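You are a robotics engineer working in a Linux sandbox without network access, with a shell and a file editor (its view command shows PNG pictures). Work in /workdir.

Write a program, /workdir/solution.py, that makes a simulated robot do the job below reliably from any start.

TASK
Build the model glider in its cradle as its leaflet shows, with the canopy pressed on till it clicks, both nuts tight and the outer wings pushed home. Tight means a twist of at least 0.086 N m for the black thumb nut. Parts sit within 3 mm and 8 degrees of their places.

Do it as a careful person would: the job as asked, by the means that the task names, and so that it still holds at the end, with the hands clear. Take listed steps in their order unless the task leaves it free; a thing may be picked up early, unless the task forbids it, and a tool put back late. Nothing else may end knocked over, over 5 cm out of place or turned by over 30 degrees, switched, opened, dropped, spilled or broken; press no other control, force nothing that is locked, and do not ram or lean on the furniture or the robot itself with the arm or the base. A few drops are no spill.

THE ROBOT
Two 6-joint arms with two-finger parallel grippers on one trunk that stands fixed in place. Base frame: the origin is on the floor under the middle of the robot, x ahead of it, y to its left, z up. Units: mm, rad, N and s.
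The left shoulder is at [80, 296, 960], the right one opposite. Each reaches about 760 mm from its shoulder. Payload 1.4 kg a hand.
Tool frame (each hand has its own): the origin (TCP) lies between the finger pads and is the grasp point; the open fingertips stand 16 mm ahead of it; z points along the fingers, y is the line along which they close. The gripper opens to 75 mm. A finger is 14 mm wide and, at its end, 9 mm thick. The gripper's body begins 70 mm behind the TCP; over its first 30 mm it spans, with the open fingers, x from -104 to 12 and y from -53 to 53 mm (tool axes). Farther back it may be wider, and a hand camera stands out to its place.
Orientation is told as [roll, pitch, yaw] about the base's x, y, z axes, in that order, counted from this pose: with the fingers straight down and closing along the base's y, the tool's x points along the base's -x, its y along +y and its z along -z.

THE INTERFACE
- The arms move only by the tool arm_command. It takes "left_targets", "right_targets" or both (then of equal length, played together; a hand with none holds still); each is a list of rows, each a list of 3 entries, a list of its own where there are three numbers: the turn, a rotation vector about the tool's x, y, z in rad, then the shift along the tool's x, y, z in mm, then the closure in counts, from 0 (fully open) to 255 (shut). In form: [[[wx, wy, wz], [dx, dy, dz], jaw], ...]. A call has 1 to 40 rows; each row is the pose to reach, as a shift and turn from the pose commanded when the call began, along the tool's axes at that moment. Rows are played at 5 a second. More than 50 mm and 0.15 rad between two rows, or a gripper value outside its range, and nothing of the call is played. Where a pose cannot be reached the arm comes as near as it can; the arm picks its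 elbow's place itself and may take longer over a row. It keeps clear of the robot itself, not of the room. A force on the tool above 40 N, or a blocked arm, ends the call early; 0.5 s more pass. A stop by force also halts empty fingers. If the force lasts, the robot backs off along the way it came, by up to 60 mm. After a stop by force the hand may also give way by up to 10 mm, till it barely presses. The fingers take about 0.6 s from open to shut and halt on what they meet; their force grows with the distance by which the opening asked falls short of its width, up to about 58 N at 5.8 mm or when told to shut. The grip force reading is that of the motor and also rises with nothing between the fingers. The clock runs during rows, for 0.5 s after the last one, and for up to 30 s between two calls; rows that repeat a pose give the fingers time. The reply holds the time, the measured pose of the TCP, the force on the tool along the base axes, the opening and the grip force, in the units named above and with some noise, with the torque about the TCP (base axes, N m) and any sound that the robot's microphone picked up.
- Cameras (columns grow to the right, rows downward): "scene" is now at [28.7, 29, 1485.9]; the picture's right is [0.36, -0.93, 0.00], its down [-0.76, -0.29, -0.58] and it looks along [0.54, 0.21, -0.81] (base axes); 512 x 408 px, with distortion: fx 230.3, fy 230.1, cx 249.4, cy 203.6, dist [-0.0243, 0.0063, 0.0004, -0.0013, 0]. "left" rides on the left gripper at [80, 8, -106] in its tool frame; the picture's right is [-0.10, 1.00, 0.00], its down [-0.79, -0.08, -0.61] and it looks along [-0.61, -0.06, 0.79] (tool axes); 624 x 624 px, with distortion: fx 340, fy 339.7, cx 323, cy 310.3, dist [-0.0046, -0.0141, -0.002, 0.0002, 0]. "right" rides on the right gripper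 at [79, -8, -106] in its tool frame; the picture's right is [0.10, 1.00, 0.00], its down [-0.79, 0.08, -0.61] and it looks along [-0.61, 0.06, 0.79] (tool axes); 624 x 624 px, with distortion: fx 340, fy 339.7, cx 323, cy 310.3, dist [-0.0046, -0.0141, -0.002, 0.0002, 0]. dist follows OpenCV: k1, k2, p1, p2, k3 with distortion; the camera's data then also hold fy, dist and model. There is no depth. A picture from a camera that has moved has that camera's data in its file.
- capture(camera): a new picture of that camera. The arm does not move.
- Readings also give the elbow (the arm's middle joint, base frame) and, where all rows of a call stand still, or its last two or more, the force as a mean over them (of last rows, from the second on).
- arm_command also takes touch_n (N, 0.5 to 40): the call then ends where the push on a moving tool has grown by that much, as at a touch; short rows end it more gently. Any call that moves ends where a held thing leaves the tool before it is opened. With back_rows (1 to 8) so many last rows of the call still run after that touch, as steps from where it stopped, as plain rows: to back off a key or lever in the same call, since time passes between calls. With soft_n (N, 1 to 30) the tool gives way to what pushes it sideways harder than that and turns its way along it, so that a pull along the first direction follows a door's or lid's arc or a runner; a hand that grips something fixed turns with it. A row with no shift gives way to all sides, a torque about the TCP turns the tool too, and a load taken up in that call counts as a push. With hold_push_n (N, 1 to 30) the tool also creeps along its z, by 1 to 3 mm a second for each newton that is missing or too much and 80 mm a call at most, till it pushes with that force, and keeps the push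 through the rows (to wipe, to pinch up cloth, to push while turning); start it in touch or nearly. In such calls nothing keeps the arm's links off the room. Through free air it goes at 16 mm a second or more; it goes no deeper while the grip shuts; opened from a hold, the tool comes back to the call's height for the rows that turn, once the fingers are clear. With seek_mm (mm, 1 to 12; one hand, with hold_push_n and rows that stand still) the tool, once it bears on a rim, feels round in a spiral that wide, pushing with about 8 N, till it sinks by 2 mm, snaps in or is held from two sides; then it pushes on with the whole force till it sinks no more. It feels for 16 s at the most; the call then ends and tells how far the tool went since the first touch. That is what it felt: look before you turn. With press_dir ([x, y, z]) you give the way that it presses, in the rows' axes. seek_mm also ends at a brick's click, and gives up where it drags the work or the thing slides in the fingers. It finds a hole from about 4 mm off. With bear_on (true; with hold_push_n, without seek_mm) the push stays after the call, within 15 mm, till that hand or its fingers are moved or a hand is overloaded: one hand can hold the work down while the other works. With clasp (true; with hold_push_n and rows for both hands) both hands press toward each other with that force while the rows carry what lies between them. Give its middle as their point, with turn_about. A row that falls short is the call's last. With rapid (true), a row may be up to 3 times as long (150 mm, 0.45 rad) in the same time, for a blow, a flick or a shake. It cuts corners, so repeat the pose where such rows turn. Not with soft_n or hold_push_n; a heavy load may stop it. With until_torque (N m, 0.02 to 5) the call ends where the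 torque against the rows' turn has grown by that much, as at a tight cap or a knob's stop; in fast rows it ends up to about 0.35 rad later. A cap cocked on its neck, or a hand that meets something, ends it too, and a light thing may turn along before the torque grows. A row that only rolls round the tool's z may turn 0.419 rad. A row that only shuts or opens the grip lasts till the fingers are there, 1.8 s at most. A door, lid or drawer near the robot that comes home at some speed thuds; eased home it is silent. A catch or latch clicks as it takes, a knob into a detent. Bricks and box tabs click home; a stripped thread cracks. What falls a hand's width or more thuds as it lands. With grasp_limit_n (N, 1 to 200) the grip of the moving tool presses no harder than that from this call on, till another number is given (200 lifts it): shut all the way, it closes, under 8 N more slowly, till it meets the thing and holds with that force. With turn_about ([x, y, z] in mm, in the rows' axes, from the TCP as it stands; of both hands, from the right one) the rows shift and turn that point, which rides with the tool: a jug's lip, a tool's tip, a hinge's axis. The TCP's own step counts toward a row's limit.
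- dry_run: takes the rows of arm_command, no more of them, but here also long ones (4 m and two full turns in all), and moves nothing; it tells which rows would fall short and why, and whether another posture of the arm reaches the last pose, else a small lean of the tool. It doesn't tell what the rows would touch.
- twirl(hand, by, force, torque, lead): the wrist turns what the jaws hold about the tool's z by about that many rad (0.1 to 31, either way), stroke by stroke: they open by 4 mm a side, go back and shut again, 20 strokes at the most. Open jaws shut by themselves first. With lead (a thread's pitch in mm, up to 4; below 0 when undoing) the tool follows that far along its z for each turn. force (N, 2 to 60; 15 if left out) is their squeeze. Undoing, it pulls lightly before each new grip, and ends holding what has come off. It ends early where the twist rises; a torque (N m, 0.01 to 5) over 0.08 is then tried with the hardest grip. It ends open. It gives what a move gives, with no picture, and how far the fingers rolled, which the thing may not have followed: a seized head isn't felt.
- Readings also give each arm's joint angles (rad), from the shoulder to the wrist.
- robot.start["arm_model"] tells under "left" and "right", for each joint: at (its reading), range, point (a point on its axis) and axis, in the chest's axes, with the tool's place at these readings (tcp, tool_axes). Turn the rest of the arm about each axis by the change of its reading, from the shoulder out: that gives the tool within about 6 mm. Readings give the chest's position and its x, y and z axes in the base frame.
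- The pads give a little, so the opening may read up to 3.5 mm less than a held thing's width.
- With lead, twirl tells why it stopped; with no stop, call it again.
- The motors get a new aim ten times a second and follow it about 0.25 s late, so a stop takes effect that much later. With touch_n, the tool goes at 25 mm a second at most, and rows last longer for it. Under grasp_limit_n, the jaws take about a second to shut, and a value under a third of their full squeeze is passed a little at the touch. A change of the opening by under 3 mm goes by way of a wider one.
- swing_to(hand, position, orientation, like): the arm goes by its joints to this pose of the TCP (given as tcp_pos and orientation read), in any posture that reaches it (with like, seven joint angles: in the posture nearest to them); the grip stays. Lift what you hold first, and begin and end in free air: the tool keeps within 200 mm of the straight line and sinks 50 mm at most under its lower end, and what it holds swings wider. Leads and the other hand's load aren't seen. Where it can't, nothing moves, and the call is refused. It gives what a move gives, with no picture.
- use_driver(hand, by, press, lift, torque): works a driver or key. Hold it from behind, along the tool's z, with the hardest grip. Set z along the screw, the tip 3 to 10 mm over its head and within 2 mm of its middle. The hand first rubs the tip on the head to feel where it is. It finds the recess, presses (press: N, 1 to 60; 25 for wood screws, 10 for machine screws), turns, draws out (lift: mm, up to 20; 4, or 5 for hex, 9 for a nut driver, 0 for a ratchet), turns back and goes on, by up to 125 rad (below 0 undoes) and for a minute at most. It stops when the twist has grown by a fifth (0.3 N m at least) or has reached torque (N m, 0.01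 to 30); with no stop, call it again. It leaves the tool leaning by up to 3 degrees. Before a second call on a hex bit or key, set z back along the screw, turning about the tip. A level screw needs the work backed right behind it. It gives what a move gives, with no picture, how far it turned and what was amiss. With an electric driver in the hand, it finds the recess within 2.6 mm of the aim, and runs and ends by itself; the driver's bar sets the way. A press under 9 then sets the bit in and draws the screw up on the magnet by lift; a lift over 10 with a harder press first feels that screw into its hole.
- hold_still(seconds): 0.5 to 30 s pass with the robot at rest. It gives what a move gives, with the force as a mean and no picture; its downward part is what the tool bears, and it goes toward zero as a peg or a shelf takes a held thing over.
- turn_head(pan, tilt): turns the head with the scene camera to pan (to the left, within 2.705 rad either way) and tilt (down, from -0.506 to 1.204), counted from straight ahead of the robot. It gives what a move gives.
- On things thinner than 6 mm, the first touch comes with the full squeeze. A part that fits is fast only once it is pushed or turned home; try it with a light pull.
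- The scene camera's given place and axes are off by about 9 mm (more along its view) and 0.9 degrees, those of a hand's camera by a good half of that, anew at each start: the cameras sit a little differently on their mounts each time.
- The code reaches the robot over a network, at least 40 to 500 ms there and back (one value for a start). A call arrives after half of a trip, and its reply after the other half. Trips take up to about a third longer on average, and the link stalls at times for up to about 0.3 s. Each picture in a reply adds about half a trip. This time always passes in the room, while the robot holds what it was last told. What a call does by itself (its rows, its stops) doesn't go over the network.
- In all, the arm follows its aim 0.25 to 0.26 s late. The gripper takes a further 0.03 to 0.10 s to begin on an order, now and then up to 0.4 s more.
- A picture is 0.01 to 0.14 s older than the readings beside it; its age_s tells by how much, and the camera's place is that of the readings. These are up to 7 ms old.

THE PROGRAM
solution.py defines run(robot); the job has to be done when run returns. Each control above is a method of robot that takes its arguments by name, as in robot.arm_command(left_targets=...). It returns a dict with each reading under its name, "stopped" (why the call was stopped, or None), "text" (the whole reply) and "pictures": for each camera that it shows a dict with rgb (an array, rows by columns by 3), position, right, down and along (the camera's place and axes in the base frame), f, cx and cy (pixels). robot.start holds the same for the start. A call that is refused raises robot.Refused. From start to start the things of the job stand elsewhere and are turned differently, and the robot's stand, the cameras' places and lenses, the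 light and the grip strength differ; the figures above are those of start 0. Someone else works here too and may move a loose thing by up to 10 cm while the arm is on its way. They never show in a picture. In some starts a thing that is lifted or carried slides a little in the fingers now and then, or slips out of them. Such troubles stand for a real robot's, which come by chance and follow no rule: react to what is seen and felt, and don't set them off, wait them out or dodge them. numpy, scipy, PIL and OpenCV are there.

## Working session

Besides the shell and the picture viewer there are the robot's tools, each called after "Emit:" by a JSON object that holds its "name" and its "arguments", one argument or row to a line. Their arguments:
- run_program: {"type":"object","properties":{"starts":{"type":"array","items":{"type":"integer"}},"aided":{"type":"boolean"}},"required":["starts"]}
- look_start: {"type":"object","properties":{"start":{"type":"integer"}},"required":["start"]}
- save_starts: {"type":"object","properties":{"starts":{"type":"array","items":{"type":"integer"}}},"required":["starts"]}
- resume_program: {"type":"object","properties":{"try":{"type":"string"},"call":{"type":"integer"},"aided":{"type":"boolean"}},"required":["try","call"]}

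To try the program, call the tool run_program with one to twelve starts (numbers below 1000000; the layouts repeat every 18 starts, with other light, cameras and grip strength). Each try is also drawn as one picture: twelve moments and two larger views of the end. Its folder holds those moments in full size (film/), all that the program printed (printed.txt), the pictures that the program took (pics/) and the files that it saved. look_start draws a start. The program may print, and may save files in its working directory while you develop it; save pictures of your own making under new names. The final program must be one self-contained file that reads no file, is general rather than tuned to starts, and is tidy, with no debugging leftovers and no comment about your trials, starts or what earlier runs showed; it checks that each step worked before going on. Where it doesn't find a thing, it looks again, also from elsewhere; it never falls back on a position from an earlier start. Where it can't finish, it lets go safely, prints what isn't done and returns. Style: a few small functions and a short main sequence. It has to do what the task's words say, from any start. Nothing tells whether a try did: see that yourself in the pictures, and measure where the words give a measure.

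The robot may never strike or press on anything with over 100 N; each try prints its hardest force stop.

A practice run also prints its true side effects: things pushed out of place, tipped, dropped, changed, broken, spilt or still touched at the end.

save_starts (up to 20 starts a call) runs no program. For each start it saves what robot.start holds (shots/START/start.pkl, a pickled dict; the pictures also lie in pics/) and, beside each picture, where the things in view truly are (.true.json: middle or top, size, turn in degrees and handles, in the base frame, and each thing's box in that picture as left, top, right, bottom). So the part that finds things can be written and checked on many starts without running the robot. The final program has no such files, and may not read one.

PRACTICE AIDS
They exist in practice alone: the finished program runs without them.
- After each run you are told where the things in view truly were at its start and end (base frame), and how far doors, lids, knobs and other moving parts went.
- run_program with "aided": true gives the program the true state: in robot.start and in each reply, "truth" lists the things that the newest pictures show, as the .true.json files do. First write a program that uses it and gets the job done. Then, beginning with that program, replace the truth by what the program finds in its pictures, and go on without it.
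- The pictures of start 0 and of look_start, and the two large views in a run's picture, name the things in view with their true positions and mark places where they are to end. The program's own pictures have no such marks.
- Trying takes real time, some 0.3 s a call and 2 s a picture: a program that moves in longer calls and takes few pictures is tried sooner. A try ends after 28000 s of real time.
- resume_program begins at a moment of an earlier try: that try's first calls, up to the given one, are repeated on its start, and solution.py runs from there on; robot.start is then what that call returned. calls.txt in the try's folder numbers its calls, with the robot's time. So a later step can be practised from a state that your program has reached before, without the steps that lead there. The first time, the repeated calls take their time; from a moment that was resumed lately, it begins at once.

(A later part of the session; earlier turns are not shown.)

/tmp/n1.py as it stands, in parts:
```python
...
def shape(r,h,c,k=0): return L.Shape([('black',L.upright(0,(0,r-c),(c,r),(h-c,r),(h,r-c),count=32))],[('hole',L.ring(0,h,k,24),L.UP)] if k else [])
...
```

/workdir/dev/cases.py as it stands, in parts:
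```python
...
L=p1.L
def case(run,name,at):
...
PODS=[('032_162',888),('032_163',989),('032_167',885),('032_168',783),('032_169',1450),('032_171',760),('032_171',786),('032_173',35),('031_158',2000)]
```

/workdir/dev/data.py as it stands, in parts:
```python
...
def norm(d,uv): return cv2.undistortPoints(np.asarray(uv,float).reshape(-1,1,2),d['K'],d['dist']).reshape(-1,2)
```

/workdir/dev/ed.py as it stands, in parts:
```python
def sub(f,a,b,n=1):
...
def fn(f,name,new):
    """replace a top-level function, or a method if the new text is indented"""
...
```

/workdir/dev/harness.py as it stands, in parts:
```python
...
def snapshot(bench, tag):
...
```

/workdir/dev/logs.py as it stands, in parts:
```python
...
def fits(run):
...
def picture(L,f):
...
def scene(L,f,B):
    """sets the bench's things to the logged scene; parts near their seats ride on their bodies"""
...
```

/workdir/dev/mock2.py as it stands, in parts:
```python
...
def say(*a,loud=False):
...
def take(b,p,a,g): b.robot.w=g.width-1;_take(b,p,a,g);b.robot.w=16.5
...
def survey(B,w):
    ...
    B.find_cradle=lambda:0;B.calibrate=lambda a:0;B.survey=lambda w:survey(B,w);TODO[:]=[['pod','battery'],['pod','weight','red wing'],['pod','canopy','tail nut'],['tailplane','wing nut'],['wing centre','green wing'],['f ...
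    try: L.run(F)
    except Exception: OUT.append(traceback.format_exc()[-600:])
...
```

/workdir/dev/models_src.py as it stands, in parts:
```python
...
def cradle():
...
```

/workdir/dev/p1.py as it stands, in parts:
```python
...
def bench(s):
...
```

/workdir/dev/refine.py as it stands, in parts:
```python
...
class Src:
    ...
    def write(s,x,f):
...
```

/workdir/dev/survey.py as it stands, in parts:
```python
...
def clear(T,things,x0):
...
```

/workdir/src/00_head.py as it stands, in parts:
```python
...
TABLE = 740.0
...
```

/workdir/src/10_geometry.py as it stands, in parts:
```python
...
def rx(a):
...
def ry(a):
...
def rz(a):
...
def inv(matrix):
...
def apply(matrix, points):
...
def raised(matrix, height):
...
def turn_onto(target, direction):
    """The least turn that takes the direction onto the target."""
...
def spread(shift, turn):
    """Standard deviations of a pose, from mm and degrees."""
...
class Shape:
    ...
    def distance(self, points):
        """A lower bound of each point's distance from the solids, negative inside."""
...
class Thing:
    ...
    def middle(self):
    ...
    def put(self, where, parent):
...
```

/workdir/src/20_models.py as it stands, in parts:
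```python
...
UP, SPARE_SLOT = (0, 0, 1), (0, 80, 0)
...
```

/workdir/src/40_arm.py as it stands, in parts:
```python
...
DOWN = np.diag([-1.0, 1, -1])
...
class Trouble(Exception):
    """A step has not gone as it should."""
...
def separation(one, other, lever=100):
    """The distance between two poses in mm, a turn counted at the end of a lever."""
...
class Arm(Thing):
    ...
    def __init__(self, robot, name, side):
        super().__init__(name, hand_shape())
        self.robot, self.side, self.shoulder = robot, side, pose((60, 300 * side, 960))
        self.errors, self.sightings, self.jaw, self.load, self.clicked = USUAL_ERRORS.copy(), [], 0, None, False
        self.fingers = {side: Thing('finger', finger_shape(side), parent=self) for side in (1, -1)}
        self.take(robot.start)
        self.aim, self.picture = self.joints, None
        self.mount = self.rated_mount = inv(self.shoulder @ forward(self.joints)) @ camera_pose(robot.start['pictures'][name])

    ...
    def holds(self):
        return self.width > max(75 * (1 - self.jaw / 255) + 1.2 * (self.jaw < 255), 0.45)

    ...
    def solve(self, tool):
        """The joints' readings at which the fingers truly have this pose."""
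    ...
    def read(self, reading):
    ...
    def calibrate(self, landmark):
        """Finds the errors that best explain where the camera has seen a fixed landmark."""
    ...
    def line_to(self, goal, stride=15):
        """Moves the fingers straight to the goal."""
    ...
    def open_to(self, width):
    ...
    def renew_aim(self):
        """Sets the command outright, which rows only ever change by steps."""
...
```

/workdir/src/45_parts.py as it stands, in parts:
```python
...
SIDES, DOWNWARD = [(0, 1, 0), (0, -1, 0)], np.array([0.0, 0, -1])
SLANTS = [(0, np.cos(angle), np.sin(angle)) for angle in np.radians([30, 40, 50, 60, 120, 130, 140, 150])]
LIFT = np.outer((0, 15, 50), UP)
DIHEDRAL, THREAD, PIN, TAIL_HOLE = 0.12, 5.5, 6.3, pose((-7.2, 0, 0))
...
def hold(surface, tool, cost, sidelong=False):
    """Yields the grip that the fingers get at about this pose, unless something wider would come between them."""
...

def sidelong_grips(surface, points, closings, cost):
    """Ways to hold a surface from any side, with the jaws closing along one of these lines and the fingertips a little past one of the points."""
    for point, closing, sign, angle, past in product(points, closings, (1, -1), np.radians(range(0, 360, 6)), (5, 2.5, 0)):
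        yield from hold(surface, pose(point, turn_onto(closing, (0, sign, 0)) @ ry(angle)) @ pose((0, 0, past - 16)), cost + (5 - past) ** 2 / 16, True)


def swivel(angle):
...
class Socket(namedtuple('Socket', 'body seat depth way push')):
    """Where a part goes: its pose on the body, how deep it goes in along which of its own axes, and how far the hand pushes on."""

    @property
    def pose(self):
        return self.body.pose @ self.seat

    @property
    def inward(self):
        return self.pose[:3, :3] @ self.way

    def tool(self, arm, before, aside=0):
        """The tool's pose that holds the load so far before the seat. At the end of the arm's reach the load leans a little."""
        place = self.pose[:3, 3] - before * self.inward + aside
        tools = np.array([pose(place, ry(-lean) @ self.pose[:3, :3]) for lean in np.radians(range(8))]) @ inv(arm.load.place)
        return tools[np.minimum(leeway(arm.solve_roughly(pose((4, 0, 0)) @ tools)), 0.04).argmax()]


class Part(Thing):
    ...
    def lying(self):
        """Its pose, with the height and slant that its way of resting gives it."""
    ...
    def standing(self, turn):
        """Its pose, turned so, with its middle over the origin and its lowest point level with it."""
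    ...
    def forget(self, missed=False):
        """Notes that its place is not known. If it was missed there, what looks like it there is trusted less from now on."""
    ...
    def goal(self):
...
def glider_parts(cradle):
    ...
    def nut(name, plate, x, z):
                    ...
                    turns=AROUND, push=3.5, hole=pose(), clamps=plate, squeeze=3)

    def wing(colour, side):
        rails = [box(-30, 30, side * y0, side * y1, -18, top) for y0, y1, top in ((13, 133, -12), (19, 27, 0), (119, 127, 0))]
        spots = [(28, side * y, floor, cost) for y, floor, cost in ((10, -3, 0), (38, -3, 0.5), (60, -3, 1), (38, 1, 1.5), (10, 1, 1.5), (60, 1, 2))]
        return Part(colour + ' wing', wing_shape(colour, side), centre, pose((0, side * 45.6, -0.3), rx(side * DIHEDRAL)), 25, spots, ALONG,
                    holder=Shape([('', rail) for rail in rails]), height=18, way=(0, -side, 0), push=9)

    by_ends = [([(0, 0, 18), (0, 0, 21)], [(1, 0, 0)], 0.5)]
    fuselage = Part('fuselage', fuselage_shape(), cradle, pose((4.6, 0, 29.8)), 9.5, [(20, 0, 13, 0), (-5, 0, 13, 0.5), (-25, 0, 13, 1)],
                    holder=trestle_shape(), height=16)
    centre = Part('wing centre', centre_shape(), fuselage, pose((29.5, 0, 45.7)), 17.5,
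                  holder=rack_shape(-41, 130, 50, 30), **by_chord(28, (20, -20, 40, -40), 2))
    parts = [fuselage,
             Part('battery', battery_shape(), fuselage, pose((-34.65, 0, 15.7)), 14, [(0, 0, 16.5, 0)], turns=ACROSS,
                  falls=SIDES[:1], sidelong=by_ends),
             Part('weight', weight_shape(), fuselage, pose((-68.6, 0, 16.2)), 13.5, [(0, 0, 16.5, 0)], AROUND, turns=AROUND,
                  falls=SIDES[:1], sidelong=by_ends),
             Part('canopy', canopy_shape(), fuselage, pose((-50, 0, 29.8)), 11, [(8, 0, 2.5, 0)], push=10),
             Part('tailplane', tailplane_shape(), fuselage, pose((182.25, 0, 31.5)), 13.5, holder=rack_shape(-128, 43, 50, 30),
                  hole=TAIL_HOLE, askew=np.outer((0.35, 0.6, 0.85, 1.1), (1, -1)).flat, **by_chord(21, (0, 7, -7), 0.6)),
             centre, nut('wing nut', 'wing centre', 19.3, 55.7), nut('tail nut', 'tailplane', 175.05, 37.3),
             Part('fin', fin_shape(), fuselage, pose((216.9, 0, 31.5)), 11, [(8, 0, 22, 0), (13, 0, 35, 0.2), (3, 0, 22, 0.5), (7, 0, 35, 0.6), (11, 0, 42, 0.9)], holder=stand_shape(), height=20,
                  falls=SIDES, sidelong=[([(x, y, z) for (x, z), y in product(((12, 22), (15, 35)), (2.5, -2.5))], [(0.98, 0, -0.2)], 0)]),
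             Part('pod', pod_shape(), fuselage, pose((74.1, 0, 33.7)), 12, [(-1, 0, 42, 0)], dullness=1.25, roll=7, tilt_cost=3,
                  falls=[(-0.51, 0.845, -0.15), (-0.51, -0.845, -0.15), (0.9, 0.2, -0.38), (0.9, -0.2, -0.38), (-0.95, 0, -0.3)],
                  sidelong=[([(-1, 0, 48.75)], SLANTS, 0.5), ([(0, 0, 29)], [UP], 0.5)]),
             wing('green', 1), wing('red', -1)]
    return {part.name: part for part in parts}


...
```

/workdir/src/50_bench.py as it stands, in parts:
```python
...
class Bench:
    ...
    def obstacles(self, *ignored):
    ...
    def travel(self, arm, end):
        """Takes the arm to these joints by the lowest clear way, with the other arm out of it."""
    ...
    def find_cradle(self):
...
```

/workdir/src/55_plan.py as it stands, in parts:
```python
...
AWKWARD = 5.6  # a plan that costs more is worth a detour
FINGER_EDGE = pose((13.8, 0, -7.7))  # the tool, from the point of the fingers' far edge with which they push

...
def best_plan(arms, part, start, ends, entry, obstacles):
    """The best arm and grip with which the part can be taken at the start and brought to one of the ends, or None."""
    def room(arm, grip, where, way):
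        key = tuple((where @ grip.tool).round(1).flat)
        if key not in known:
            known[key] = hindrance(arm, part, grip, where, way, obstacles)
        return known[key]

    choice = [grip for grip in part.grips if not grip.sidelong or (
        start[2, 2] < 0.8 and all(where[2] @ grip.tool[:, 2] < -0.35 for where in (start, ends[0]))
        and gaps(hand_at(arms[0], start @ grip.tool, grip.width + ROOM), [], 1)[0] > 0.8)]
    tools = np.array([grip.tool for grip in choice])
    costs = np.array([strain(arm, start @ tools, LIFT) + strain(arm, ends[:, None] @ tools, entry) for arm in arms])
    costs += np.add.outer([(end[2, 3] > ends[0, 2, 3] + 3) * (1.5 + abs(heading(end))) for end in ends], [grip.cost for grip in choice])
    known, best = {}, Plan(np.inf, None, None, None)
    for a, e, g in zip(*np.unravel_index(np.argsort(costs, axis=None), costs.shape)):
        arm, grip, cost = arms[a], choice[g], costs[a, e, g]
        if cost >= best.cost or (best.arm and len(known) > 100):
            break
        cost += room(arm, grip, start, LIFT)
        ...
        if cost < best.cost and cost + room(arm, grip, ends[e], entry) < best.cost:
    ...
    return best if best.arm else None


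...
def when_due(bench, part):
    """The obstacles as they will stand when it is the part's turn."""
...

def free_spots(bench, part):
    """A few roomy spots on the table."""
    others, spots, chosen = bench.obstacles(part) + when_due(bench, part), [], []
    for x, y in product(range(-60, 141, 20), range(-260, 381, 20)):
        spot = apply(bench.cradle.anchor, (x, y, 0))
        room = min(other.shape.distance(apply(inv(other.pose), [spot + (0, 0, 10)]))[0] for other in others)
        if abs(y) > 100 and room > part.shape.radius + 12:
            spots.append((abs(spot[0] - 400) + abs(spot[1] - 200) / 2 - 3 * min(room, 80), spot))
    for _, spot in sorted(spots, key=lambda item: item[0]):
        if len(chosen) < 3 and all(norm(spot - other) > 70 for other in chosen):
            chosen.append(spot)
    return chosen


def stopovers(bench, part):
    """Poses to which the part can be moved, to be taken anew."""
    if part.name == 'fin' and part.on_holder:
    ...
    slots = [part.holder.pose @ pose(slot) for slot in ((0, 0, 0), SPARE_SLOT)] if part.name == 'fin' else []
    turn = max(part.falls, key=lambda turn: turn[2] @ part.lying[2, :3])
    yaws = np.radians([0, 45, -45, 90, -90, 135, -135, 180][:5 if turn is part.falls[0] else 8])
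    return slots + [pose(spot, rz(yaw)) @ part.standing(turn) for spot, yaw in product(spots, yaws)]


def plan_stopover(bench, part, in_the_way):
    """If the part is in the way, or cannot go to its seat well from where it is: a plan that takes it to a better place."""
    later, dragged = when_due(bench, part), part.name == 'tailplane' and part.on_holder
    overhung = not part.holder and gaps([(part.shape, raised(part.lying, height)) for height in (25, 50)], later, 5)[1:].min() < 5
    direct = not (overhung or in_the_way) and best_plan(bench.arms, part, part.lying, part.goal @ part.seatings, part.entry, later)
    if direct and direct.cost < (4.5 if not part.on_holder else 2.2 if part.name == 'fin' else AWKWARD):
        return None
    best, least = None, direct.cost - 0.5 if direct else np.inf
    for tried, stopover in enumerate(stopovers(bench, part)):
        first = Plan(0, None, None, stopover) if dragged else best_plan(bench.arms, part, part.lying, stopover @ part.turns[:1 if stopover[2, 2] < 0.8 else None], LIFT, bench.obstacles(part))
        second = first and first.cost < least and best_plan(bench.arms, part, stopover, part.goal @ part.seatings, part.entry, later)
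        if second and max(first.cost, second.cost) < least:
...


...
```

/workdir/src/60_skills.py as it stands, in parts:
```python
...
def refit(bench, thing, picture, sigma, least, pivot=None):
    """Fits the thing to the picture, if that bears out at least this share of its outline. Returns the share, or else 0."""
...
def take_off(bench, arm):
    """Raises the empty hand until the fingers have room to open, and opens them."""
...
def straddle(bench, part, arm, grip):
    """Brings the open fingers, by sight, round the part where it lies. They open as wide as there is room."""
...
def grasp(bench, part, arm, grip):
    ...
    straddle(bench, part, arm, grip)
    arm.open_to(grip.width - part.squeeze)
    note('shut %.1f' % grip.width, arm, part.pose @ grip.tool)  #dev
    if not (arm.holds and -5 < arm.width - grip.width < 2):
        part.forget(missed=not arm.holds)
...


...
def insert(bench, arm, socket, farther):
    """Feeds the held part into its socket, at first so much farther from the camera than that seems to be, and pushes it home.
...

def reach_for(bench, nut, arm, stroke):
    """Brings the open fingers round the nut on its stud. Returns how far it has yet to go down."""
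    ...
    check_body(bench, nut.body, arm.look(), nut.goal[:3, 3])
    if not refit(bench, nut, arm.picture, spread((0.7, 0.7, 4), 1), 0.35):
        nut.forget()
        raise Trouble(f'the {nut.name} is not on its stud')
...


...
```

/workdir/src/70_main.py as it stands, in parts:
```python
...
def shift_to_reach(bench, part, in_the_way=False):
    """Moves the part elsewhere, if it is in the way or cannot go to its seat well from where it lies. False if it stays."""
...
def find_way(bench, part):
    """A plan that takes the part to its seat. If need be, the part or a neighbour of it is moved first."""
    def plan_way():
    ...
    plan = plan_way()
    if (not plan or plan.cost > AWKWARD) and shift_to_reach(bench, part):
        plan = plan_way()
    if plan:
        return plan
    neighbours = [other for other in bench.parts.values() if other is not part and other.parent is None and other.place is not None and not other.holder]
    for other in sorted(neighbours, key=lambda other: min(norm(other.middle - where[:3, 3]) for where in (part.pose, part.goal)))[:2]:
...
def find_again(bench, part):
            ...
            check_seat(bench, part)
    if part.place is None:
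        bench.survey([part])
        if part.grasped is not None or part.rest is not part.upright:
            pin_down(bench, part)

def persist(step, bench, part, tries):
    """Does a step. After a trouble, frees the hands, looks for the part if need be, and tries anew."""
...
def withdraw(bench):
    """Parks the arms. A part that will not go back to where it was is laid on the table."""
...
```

View /tmp/m1.png

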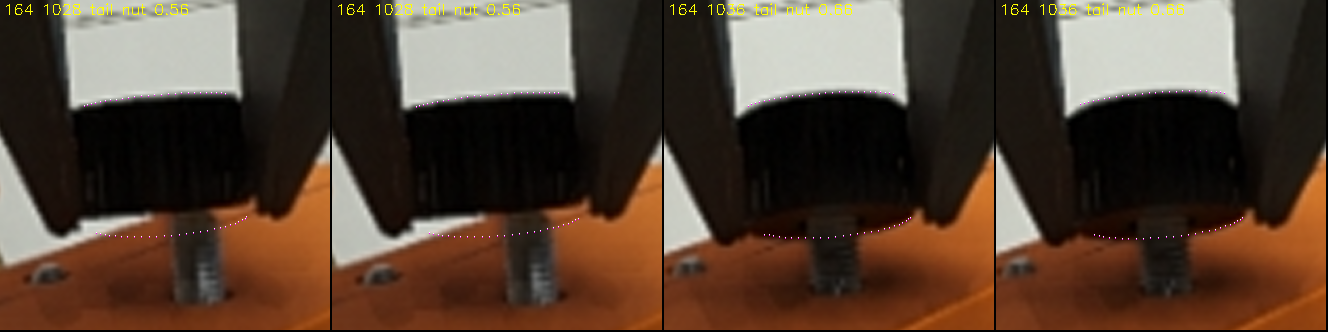

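```bash
cd /workdir; export OMP_NUM_THREADS=1; python3 - <<'E'
import sys; sys.path.insert(0,'dev')
from ed import *
fn('src/45_parts.py','sidelong_grips','''def sidelong_grips(surface, points, closings, cost):
    """Ways to hold a surface from any side, about one of the points, with the jaws closing along one of these lines."""
    for point, closing, sign, angle, past in product(points, closings, (1, -1), np.radians(range(0, 360, 6)), (5, 2.5, 0)):
        tool = pose(point, turn_onto(closing, (0, sign, 0)) @ ry(angle)) @ pose((0, 0, past - 16))
        yield from (grip for grip in hold(surface, tool, cost + (5 - past) ** 2 / 16, True) if separation(grip.tool, tool) < 4)
''')
sub('src/45_parts.py',"by_ends = [([(0, 0, 18), (0, 0, 21)], [(1, 0, 0)], 0.5)]","by_ends = [([(0, 0, z) for z in (4, 11, 18, 21)], [(1, 0, 0)], 0.5)]")
fn('src/55_plan.py','free_spots','''def free_spots(bench, part):
    """A few roomy spots on the table, and for a part that has toppled, a few more that both arms can reach."""
    others, spots, chosen = bench.obstacles(part) + when_due(bench, part), [], []
    for x, y in product(range(-220, 141, 20), range(-400, 381, 20)):
        spot = apply(bench.cradle.anchor, (x, y, 0))
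        room = min(other.shape.distance(apply(inv(other.pose), [spot + (0, 0, 10)]))[0] for other in others)
        if room > part.shape.radius + 12:
            spots.append((spot, min(room, 80), x > -80 and y > -280 and abs(y) > 100))
    usual = sorted((item for item in spots if item[2]), key=lambda item: abs(item[0][0] - 400) + abs(item[0][1] - 200) / 2 - 3 * item[1])
    shared = sorted(spots, key=lambda item: abs(item[0][0] - 350) + abs(item[0][1]) - 3 * item[1])
    for choice, count in ((usual, 3), (shared, 7 * (part.pose[2, 2] < 0.8))):
        for spot, *_ in choice:
            if len(chosen) < count and all(norm(spot - other) > 70 for other in chosen):
                chosen.append(spot)
    return chosen
''')
E
cat > /tmp/a3.py <<'E'
import sys,time; sys.path.insert(0,'/workdir/dev')
from cases import *
def d(P,start):
    if not P: return 'NONE'
    a,b=start@P.grip.tool,P.goal@P.grip.tool
    return '%s%.1f w%.0f[%.0f>%.0f]'%(P.arm.name[0],P.cost,P.grip.width,np.degrees(np.arccos(-a[2,2])),np.degrees(np.arccos(-b[2,2])))
C=[(r,'pod',a) for r,a in PODS[:8]]+[('032_166','weight',252),('032_164','weight',587)]
for run,name,at in C[int(sys.argv[1])::2]:
    B,p=case(run,name,at);t0=time.time();obs=B.obstacles(p)
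    P=L.best_plan(B.arms,p,p.lying,p.goal@p.seatings,p.entry,obs);s=d(P,p.lying)
    Q=L.plan_stopover(B,p,False);s+=' SO '+d(Q,p.lying)
    if Q: s+=' %s '%Q.goal[:2,3].round()+d(L.best_plan(B.arms,p,Q.goal,p.goal@p.seatings,p.entry,L.when_due(B,p)),Q.goal)
    print(run,name,s,'%.0fs'%(time.time()-t0),[x[:2].round().astype(int).tolist() for x in L.free_spots(B,p)[3:]],flush=True)
E
python3 /tmp/a3.py 0 > /tmp/o0 2>&1 & python3 /tmp/a3.py 1 > /tmp/o1 2>&1; wait; cat /tmp/o0 /tmp/o1 | sort
```

```text
032_162 pod NONE SO l3.4 w58[8>9] [292.   8.] r3.9 w26[41>60] 10s [[266, -4], [266, -84], [226, 56], [287, -164]]
032_163 pod NONE SO l3.4 w25[19>19] [280. -20.] r3.1 w26[41>60] 8s [[290, 7], [291, 87], [268, -73], [293, 166]]
032_164 weight NONE SO NONE 20s [[272, -1], [352, -1], [271, 79], [252, -82]]
032_166 weight NONE SO l5.7 w14[27>30] [433. 356.] l4.3 w14[24>66] 10s [[221, 8], [261, -52], [301, 8], [261, 68]]
032_167 pod NONE SO NONE 3s [[204, 0], [224, 80], [284, 140], [204, -80]]
032_168 pod NONE SO l3.4 w25[18>19] [ 361. -228.] r3.1 w26[41>60] 12s [[213, 0], [349, -202], [211, -80], [214, 80]]
032_169 pod NONE SO r5.8 w25[23>22] [308.  -9.] r2.8 w26[41>61] 3s [[282, -21], [241, 39], [321, 79], [282, -101]]
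032_171 pod NONE SO l3.0 w25[22>22] [483. 199.] r3.6 w26[41>60] 2s [[216, 9], [237, -71], [216, 89], [217, -151]]
032_171 pod NONE SO l3.4 w25[22>22] [483. 199.] r3.6 w26[41>60] 2s [[216, 9], [237, -71], [216, 89], [217, -151]]
032_173 pod l4.3 w19[52>62] SO l3.0 w25[22>22] [477.  94.] l4.2 w18[52>51] 4s [[211, 6], [231, 86], [211, -74], [231, 166]]
```

```bash
cd /workdir; export OMP_NUM_THREADS=1; grep -n "PLAN pod\|shut\|TROUBLE pod\|STOPOVER pod" runs/031_start158/notes.txt | tail -8 | cut -c1-170; a=$(grep "TIPPING" runs/031_start158/notes.txt | cut -d' ' -f1); python3 dev/tr.py 031_158 $a 2000 pod | cut -c1-900; n=$(grep "TROUBLE pod the fingers missed" runs/031_start158/notes.txt | head -1 | cut -d' ' -f1); python3 dev/near.py 90 4 031_156:875-1039:pod 031_158:$((n-8))-$((n+12)):pod 032_162:884-888:pod
```

```text
678:645 shut 18.3 l z795.5 err [0.1 -0.1 -0.8] rot [-0.0 0.0 -0.1] lag [0.6 -1.8 0.6] F [0 0 1] T [-0.03 -0.01 0.00] dj [-2 1 -4 2 -6 5] w16.4
685:655 PLAN pod left 2.4 [-7 0 59 0 -35 0]  !!
689:659 TROUBLE pod the pod lies elsewhere !!
690:659 STOPOVER pod left 3.0 [423.0 195.7 747.7 -0.9 -1.2 0.6] !!
699:671 shut 57.9 l z761.6 err [2.4 0.4 -0.9] rot [0.0 -0.2 0.1] lag [0.2 -4.0 -1.6] F [-1 0 1] T [0.05 0.07 0.00] dj [-8 7 -5 0 -6 8] w56.2
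714:689 PLAN pod right 2.8 [22 -29 54 51 -51 79]  !!
723:702 shut 2.2 r z791.0 err [1.1 -0.8 -2.0] rot [-0.0 -0.1 -0.1] lag [1.5 1.2 -1.7] F [-2 -2 1] T [0.01 0.03 0.02] dj [-1 14 -23 14 -2 -8] w0.0
724:702 TROUBLE pod the fingers missed the pod !!
633(410,271,769 y176 t0) 645(411,271,769 y176 t1) 646(408,271,774 y176 t1) 647(408,271,799 y176 t1) 649(398,274,778 y166 t22) 650(416,288,754 y105 t82) 671(419,288,754 y108 t81) 672(416,289,760 y107 t81) 673(418,287,782 y107 t81) 675(397,209,788 y-91 t82) 677(397,210,756 y-89 t82) 679(398,208,760 y-90 t82) 681(400,208,755 y-90 t83) 682(399,208,755 y-90 t82) 683(399,208,754 y-90 t82) 702(393,199,755 y-109 t80) 703(392,199,754 y-115 t82) 704(392,199,754 y-114 t82) 705(392,198,754 y-114 t82)
```

View /tmp/m1.png

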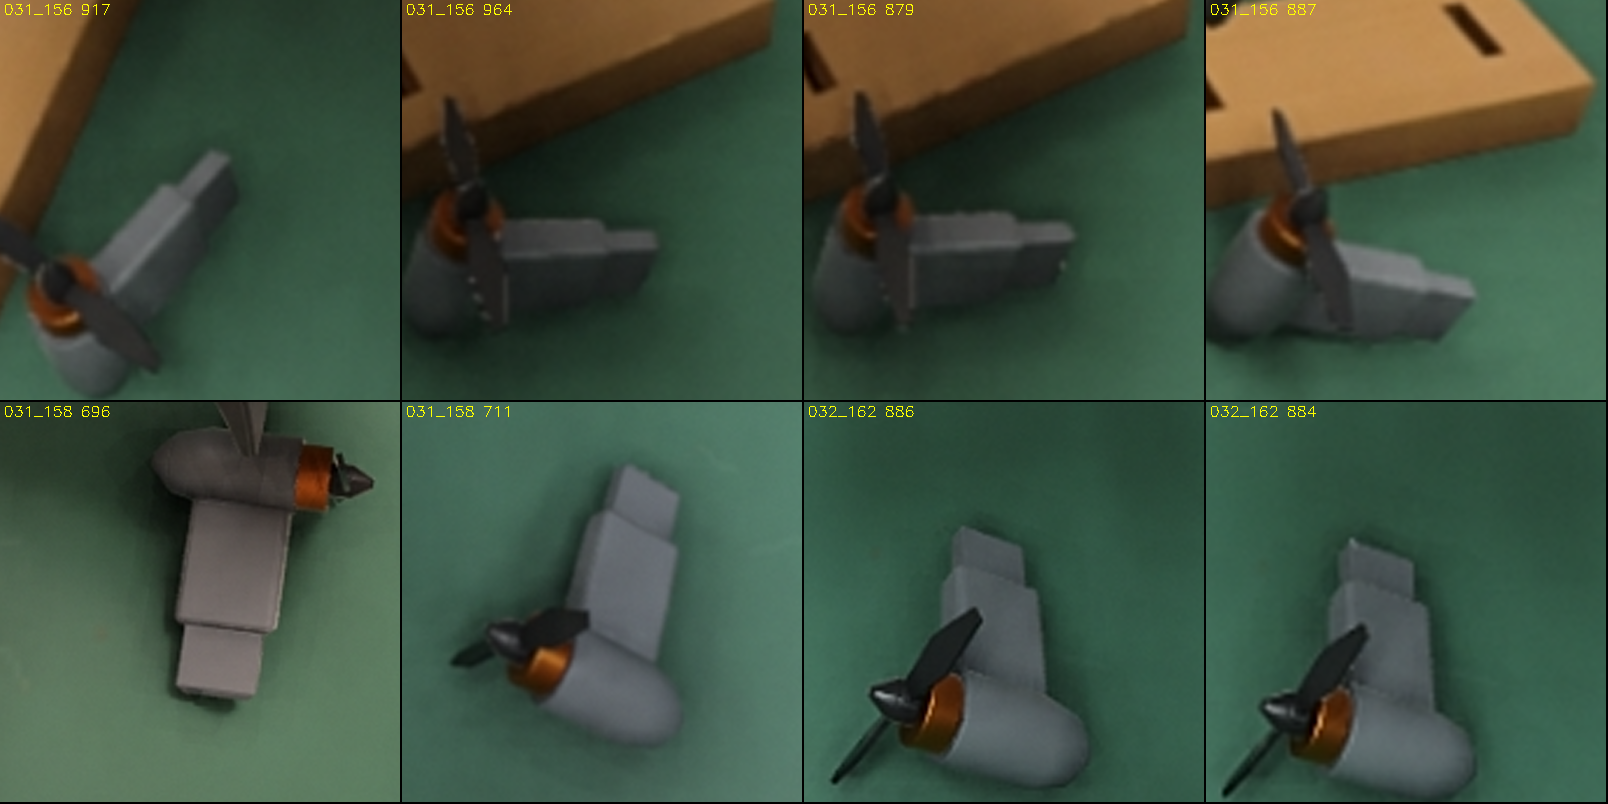

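```bash
cd /workdir; export OMP_NUM_THREADS=1; python3 - <<'E'
import sys; sys.path.insert(0,'dev')
from ed import *
sub('src/45_parts.py',"SLANTS = [(0, np.cos(angle), np.sin(angle)) for angle in np.radians([30, 40, 50, 60, 120, 130, 140, 150])]\n","THIN = 4  # the pads give so much that the opening does not tell of anything thinner between them\n")
sub('src/45_parts.py',"sidelong=[([(-1, 0, 48.75)], SLANTS, 0.5), ([(0, 0, 29)], [UP], 0.5)]),","sidelong=[([(0, 0, 29)], [UP], 0.5), *(([(22.1, 20 * side, 48.75)], [(0.94, 0, -0.34 * side)], 0.3) for side in (1, -1))]),")
sub('src/45_parts.py',"(-0.95, 0, -0.3)]","(-0.96, 0, -0.29)]")
sub('src/45_parts.py',"height=18, way=(0, -side, 0), push=9)","height=18, way=(0, -side, 0), push=9,\n                    sidelong=[([(0, side * y, -5) for y in (38, 60, 82)], [(0.96, 0, 0.28), (0.96, 0, -0.28)], 1)])")
sub('src/45_parts.py','''    @property
    def engaged(self):''','''    @property
    def toppled(self):
        return self.lying[2, 2] < 0.8

    @property
    def engaged(self):''')
sub('src/55_plan.py',"        start[2, 2] < 0.8 and all(","        start[2, 2] < 0.97 and (grip.width > THIN or entry is LIFT) and all(")
fn('src/55_plan.py','free_spots','''def free_spots(bench, part):
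    """A few roomy spots on the table, and for a part that has toppled, one more that both arms can reach."""
    others, spots, chosen = bench.obstacles(part) + when_due(bench, part), [], []
    for x, y in product(range(-220, 141, 20), range(-400, 381, 20)):
        spot = apply(bench.cradle.anchor, (x, y, 0))
        room = min(other.shape.distance(apply(inv(other.pose), [spot + (0, 0, 10)]))[0] for other in others)
        if room > part.shape.radius + 12:
            spots.append((spot, min(room, 80), x > -80 and y > -280 and abs(y) > 100))
    usual = sorted((item for item in spots if item[2]), key=lambda item: abs(item[0][0] - 400) + abs(item[0][1] - 200) / 2 - 3 * item[1])
    shared = sorted(spots, key=lambda item: 2 * abs(item[0][0] - 350) + abs(item[0][1]) - 3 * item[1])
    for choice, count in ((usual, 3), (shared, 5 * (part.pose[2, 2] < 0.8))):
        for spot, *_ in choice:
            if len(chosen) < count and all(norm(spot - other) > 70 for other in chosen):
                chosen.append(spot)
    return chosen
''')
sub('src/45_parts.py','''    @property
    def toppled(self):
        return self.lying[2, 2] < 0.8

''','')
sub('src/55_plan.py',"one more that both","two more that both")
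sub('src/55_plan.py','''    turn = max(part.falls, key=lambda turn: turn[2] @ part.lying[2, :3])
    yaws = np.radians([0, 45, -45, 90, -90, 135, -135, 180][:5 if turn is part.falls[0] else 8])
    return slots + [pose(spot, rz(yaw)) @ part.standing(turn) for spot, yaw in product(spots, yaws)]
''','''    turn = max(part.falls, key=lambda turn: turn[2] @ part.lying[2, :3])
    turns = [turn] if turn is part.falls[0] or part.name != 'pod' else [part.falls[0], turn]
    yaws = HEADINGS[:5 if turn is part.falls[0] else 8]
    return slots + [pose(spot, rz(yaw)) @ part.standing(turn) for turn, spot, yaw in product(turns, spots, yaws)]


def plan_onward(bench, part, stopover, obstacles):
    """A plan that takes the part on from a stopover: to its seat, or else, if it is the toppled pod, onto its foot."""
    plan = best_plan(bench.arms, part, stopover, part.goal @ part.seatings, part.entry, obstacles)
    if plan or part.name != 'pod' or stopover[2, 2] > 0.8:
        return plan
    spot = (*apply(stopover, part.shape.middle)[:2], TABLE)
    return best_plan(bench.arms, part, stopover, np.array([pose(spot, rz(yaw)) for yaw in HEADINGS[:5]]), LIFT, obstacles)
''')
sub('src/55_plan.py',"first.cost < least and best_plan(bench.arms, part, stopover, part.goal @ part.seatings, part.entry, later)","first.cost < least and plan_onward(bench, part, stopover, later)")
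sub('src/55_plan.py',"FINGER_EDGE = ","HEADINGS = np.radians([0, 45, -45, 90, -90, 135, -135, 180])\nFINGER_EDGE = ")
# thin holds
sub('src/40_arm.py',"        return self.width > max(75 * (1 - self.jaw / 255) + 1.2 * (self.jaw < 255), 0.45)","        return self.pinching and self.jaw == 255 or self.width > max(75 * (1 - self.jaw / 255) + 1.2 * (self.jaw < 255), 0.45)")
sub('src/40_arm.py',"        self.aim, self.picture = self.joints, None","        self.aim, self.picture, self.pinching = self.joints, None, False")
sub('src/60_skills.py',"    arm.open_to(grip.width - part.squeeze)\n","    arm.open_to(grip.width - part.squeeze)\n    arm.pinching = grip.width < THIN\n")
# cocked nut
sub('src/60_skills.py','''    if not refit(bench, nut, arm.picture, spread((0.7, 0.7, 4), 1), 0.35):
        nut.forget()''','''    if not refit(bench, nut, arm.picture, spread((0.7, 0.7, 4), 1), 0.35) and not hangs_cocked(bench, nut, arm.picture):
        nut.forget()''')
sub('src/60_skills.py','''def reach_for(bench, nut, arm, stroke):''','''def hangs_cocked(bench, nut, picture):
    """Whether the nut hangs aslant on the tip of its stud. The fingers set it straight as they shut on it."""
    for turn in HEADINGS:
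        nut.place = nut.seat @ pose((0, 0, 1), rz(turn) @ ry(0.4))
        if refit(bench, nut, picture, spread(1.5, 6), 0.55, nut.pose):
            nut.place = nut.seat
            return True
    return False


def reach_for(bench, nut, arm, stroke):''')
sub('src/70_main.py','''    if part.place is None:
        bench.survey([part])''','''    if part.place is None:
        if len(part.misses) > 3:
            raise Trouble(f'the {part.name} could not be found')
        bench.survey([part])''')
sub('src/70_main.py','''    if (not plan or plan.cost > AWKWARD) and shift_to_reach(bench, part):
        plan = plan_way()
''','''    if (not plan or plan.cost > AWKWARD) and shift_to_reach(bench, part):
        plan = plan_way()
    if not plan and part.name == 'pod' and part.rest is not part.upright and shift_to_reach(bench, part):
        plan = plan_way()
''')
E
python3 - <<'E'
t=open('/tmp/a3.py').read()
t=t.replace("('032_164','weight',587)]","('032_165','green wing',1624),('032_173','green wing',1074)]").replace("L.best_plan(B.arms,p,Q.goal,p.goal@p.seatings,p.entry,L.when_due(B,p))","L.plan_onward(B,p,Q.goal,L.when_due(B,p))").replace("' %s '%Q.goal[:2,3].round()","' %s up%.1f '%(Q.goal[:2,3].round(),Q.goal[2,2])")
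open('/tmp/a3.py','w').write(t)
E
python3 /tmp/a3.py 0 > /tmp/o0 2>&1 & python3 /tmp/a3.py 1 > /tmp/o1 2>&1; wait; cat /tmp/o0 /tmp/o1 | sort; cat > /tmp/a4.py <<'E'
import sys,time; sys.path.insert(0,'/workdir/dev')
from cases import *
import glob,re
t0=time.time();B=p1.bench(0);print('init %.0fs'%(time.time()-t0),{k:(len(p.grips),sorted({round(g.width) for g in p.grips if g.sidelong})) for k,p in B.parts.items()})
L.show=lambda b,t,pics,before,s:print('%.2f'%s,end=' ')
for run,at in (('032_start164',1044),('032_start164',1045),('032_start164',1047)):
    f=[f for f in logs.fits(run) if f['at']==at and f['name']=='tail nut'][0];B=logs.scene(L,f,p1.bench(0));pic=logs.picture(L,f);n=B.parts['tail nut'];n.put(n.pose,n.body)
    print(L.hangs_cocked(B,n,pic))
E
python3 /tmp/a4.py
```

```text
032_162 pod NONE SO l3.1 w2[66>37] [401. 437.] up1.0 l1.4 w18[20>20] 2s [[266, -4], [266, -84]]
032_163 pod NONE SO l4.4 w58[9>9] [448. 338.] up0.2 l2.1 w2[65>37] 4s [[290, 7], [311, 86]]
032_165 green wing l5.6 w53[8>18] SO NONE 2s []
032_166 weight NONE SO l5.7 w14[27>30] [433. 356.] up0.0 l4.3 w14[24>66] 8s [[281, -12], [321, 48]]
032_167 pod NONE SO l2.0 w2[62>42] [402. 417.] up1.0 l1.3 w18[15>15] 1s [[224, 0], [284, 140]]
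032_168 pod NONE SO l7.2 w1[56>47] [436. 436.] up1.0 l1.2 w18[15>15] 2s [[349, -202], [213, 0]]
032_169 pod NONE SO r3.3 w1[61>42] [319.  -3.] up1.0 l2.0 w18[25>25] 3s [[322, -1], [282, -61]]
032_171 pod NONE SO l2.3 w2[45>60] [456. 213.] up1.0 l1.6 w18[25>25] 2s [[236, 9], [257, -71]]
032_171 pod NONE SO l2.9 w2[65>37] [454. 211.] up1.0 l1.6 w18[25>25] 1s [[236, 9], [257, -71]]
032_173 green wing NONE SO NONE 4s []
032_173 pod NONE SO l1.7 w2[38>44] [448. 105.] up1.0 l1.4 w18[20>20] 1s [[231, 6], [231, 86]]
init 4s {'fuselage': (276, []), 'battery': (1532, [40]), 'weight': (2544, [14]), 'canopy': (92, []), 'tailplane': (552, []), 'wing centre': (736, []), 'wing nut': (1104, []), 'tail nut': (1104, []), 'fin': (1834, [29, 30, 31, 32, 33, 34, 35, 36, 37]), 'pod': (820, [1, 2, 57, 58]), 'green wing': (1482, [48, 49, 51, 52, 53, 54, 55]), 'red wing': (1482, [48, 49, 51, 52, 53, 54, 55])}
0.70 True
0.70 True
0.59 True
```

```bash
cd /workdir; export OMP_NUM_THREADS=1; grep -h "STATE surveyed" runs/032_*/notes.txt | tr '\n' ' '; cat > dev/x8.py <<'E'
def experiment(bench):
    bench.find_cradle()
    for arm in bench.arms: arm.renew_aim()
    for arm in bench.arms: bench.calibrate(arm)
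    bench.survey(list(bench.parts.values())); bench.stand_place = bench.parts['fin'].holder.pose; snapshot(bench, 'surveyed')
    pod, rng = bench.parts['pod'], np.random.default_rng(int(abs(bench.parts['pod'].middle[0]) * 1000))
    real = bench.survey
    def survey(parts):
        if time.time() - T0 > 1250: raise Trouble('could not be found (time)')
        real(parts)
    bench.survey = survey
    def tip(bench, pod):
        spots = free_spots(bench, pod)
        ends = [pod.lying, *[pose(spots[0], rz(y)) for y in HEADINGS]]
        for k in rng.permutation(len(ends)):
            plan = best_plan(bench.arms, pod, pod.lying, ends[k][None], LIFT, bench.obstacles(pod))
            if plan: break
        else: raise Trouble('no tip plan')
        arm = plan.arm; take(bench, pod, arm, plan.grip)
        tool = plan.goal @ plan.grip.tool
        bench.travel(arm, arm.solve(raised(tool, 30))); say('SKIP TIPPING', loud=True)
        with suppress(OutOfReach):
            arm.line_to(pose((0, 0, 10)) @ tool @ pose(turn=rx(0.35 * rng.choice([1, -1]))))
        arm.open_to(60); arm.load = None; pod.put(plan.goal, None); pod.rest = pod.upright; pod.grasped = None; take_off(bench, arm)
    def rise(bench, pod):
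        plan = find_way(bench, pod)
        if first[0]: first[0] = False; straddle(bench, pod, plan.arm, plan.grip); take_off(bench, plan.arm)
        if pod.rest is not pod.upright: say('SKIP STILL DOWN', loud=True); raise Trouble('down, with a plan')
        say('SKIP STANDS', loud=True)
    while time.time() - T0 < 950:
        try:
            persist(tip, bench, pod, 2); first = [True]; pod.misses = []
            persist(rise, bench, pod, 5)
        except Trouble as trouble:
            say('STOPPED', trouble, loud=True); break
    withdraw(bench)
E
sed -i 's/^        if source == .*//' dev/x8.py; cp -r src old/src_033; python3 dev/build.py dev/x8.py; python3 - <<'E'
import subprocess
t=open('dev/mock2.py').read()
t=t.replace("try: L.run(F)","""L.time=types.SimpleNamespace(time=lambda:F.calls*8);L.T0=0;L.snapshot=lambda *a:0;exec(open('dev/x8.py').read(),vars(L));TODO.clear()
    try: L.experiment(B)""")
open('/tmp/mock3.py','w').write(t)
print(subprocess.run('python3 /tmp/mock3.py "(0,1)"',shell=True,capture_output=True,text=True).stdout[:1500])
E
(python3 dev/mock2.py "(0,2)" | cut -c1-1100 | sed 's/.*st \(left\|right\)[0-9]* |//')
```

```text
54 STATE surveyed t=438 cpu=76 53 STATE surveyed t=430 cpu=71 50 STATE surveyed t=356 cpu=58 58 STATE surveyed t=442 cpu=72 56 STATE surveyed t=414 cpu=69 55 STATE surveyed t=440 cpu=77 51 STATE surveyed t=400 cpu=73 53 STATE surveyed t=427 cpu=73 54 STATE surveyed t=406 cpu=64 61 STATE surveyed t=408 cpu=73 49 STATE surveyed t=359 cpu=61 67 STATE surveyed t=494 cpu=90 0 8s 127 calls STOPOVER pod left 1.2 [474.0 351.3 740.0 0.0 0.0 1.6] | STOPOVER pod left 1.9 [474.0 351.3 740.0 0.0 0.0 1.6]
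1 7s 127 calls STOPOVER pod left 1.0 [454.0 261.3 740.0 0.0 0.0 1.6] | STOPOVER pod left 1.3 [454.0 261.3 740.0 0.0 0.0 1.6]

 TROUBLE pod forced drop | PINNED pod 2 [437.5 345.6 756.7] [-0.90 0.20 0.38] nominal
 TROUBLE pod forced drop | PINNED pod 2 [666.8 208.6 753.9] [0.51 -0.85 0.15] nominal | STOPOVER pod left 2.0 [391.4 277.6 740.0 0.0 0.0 -0.8]
```

```bash
cd /workdir; python3 -c "import ast;ast.parse(open('solution.py').read())"; grep -c "SKIP STANDS" solution.py
```

```text
1
```

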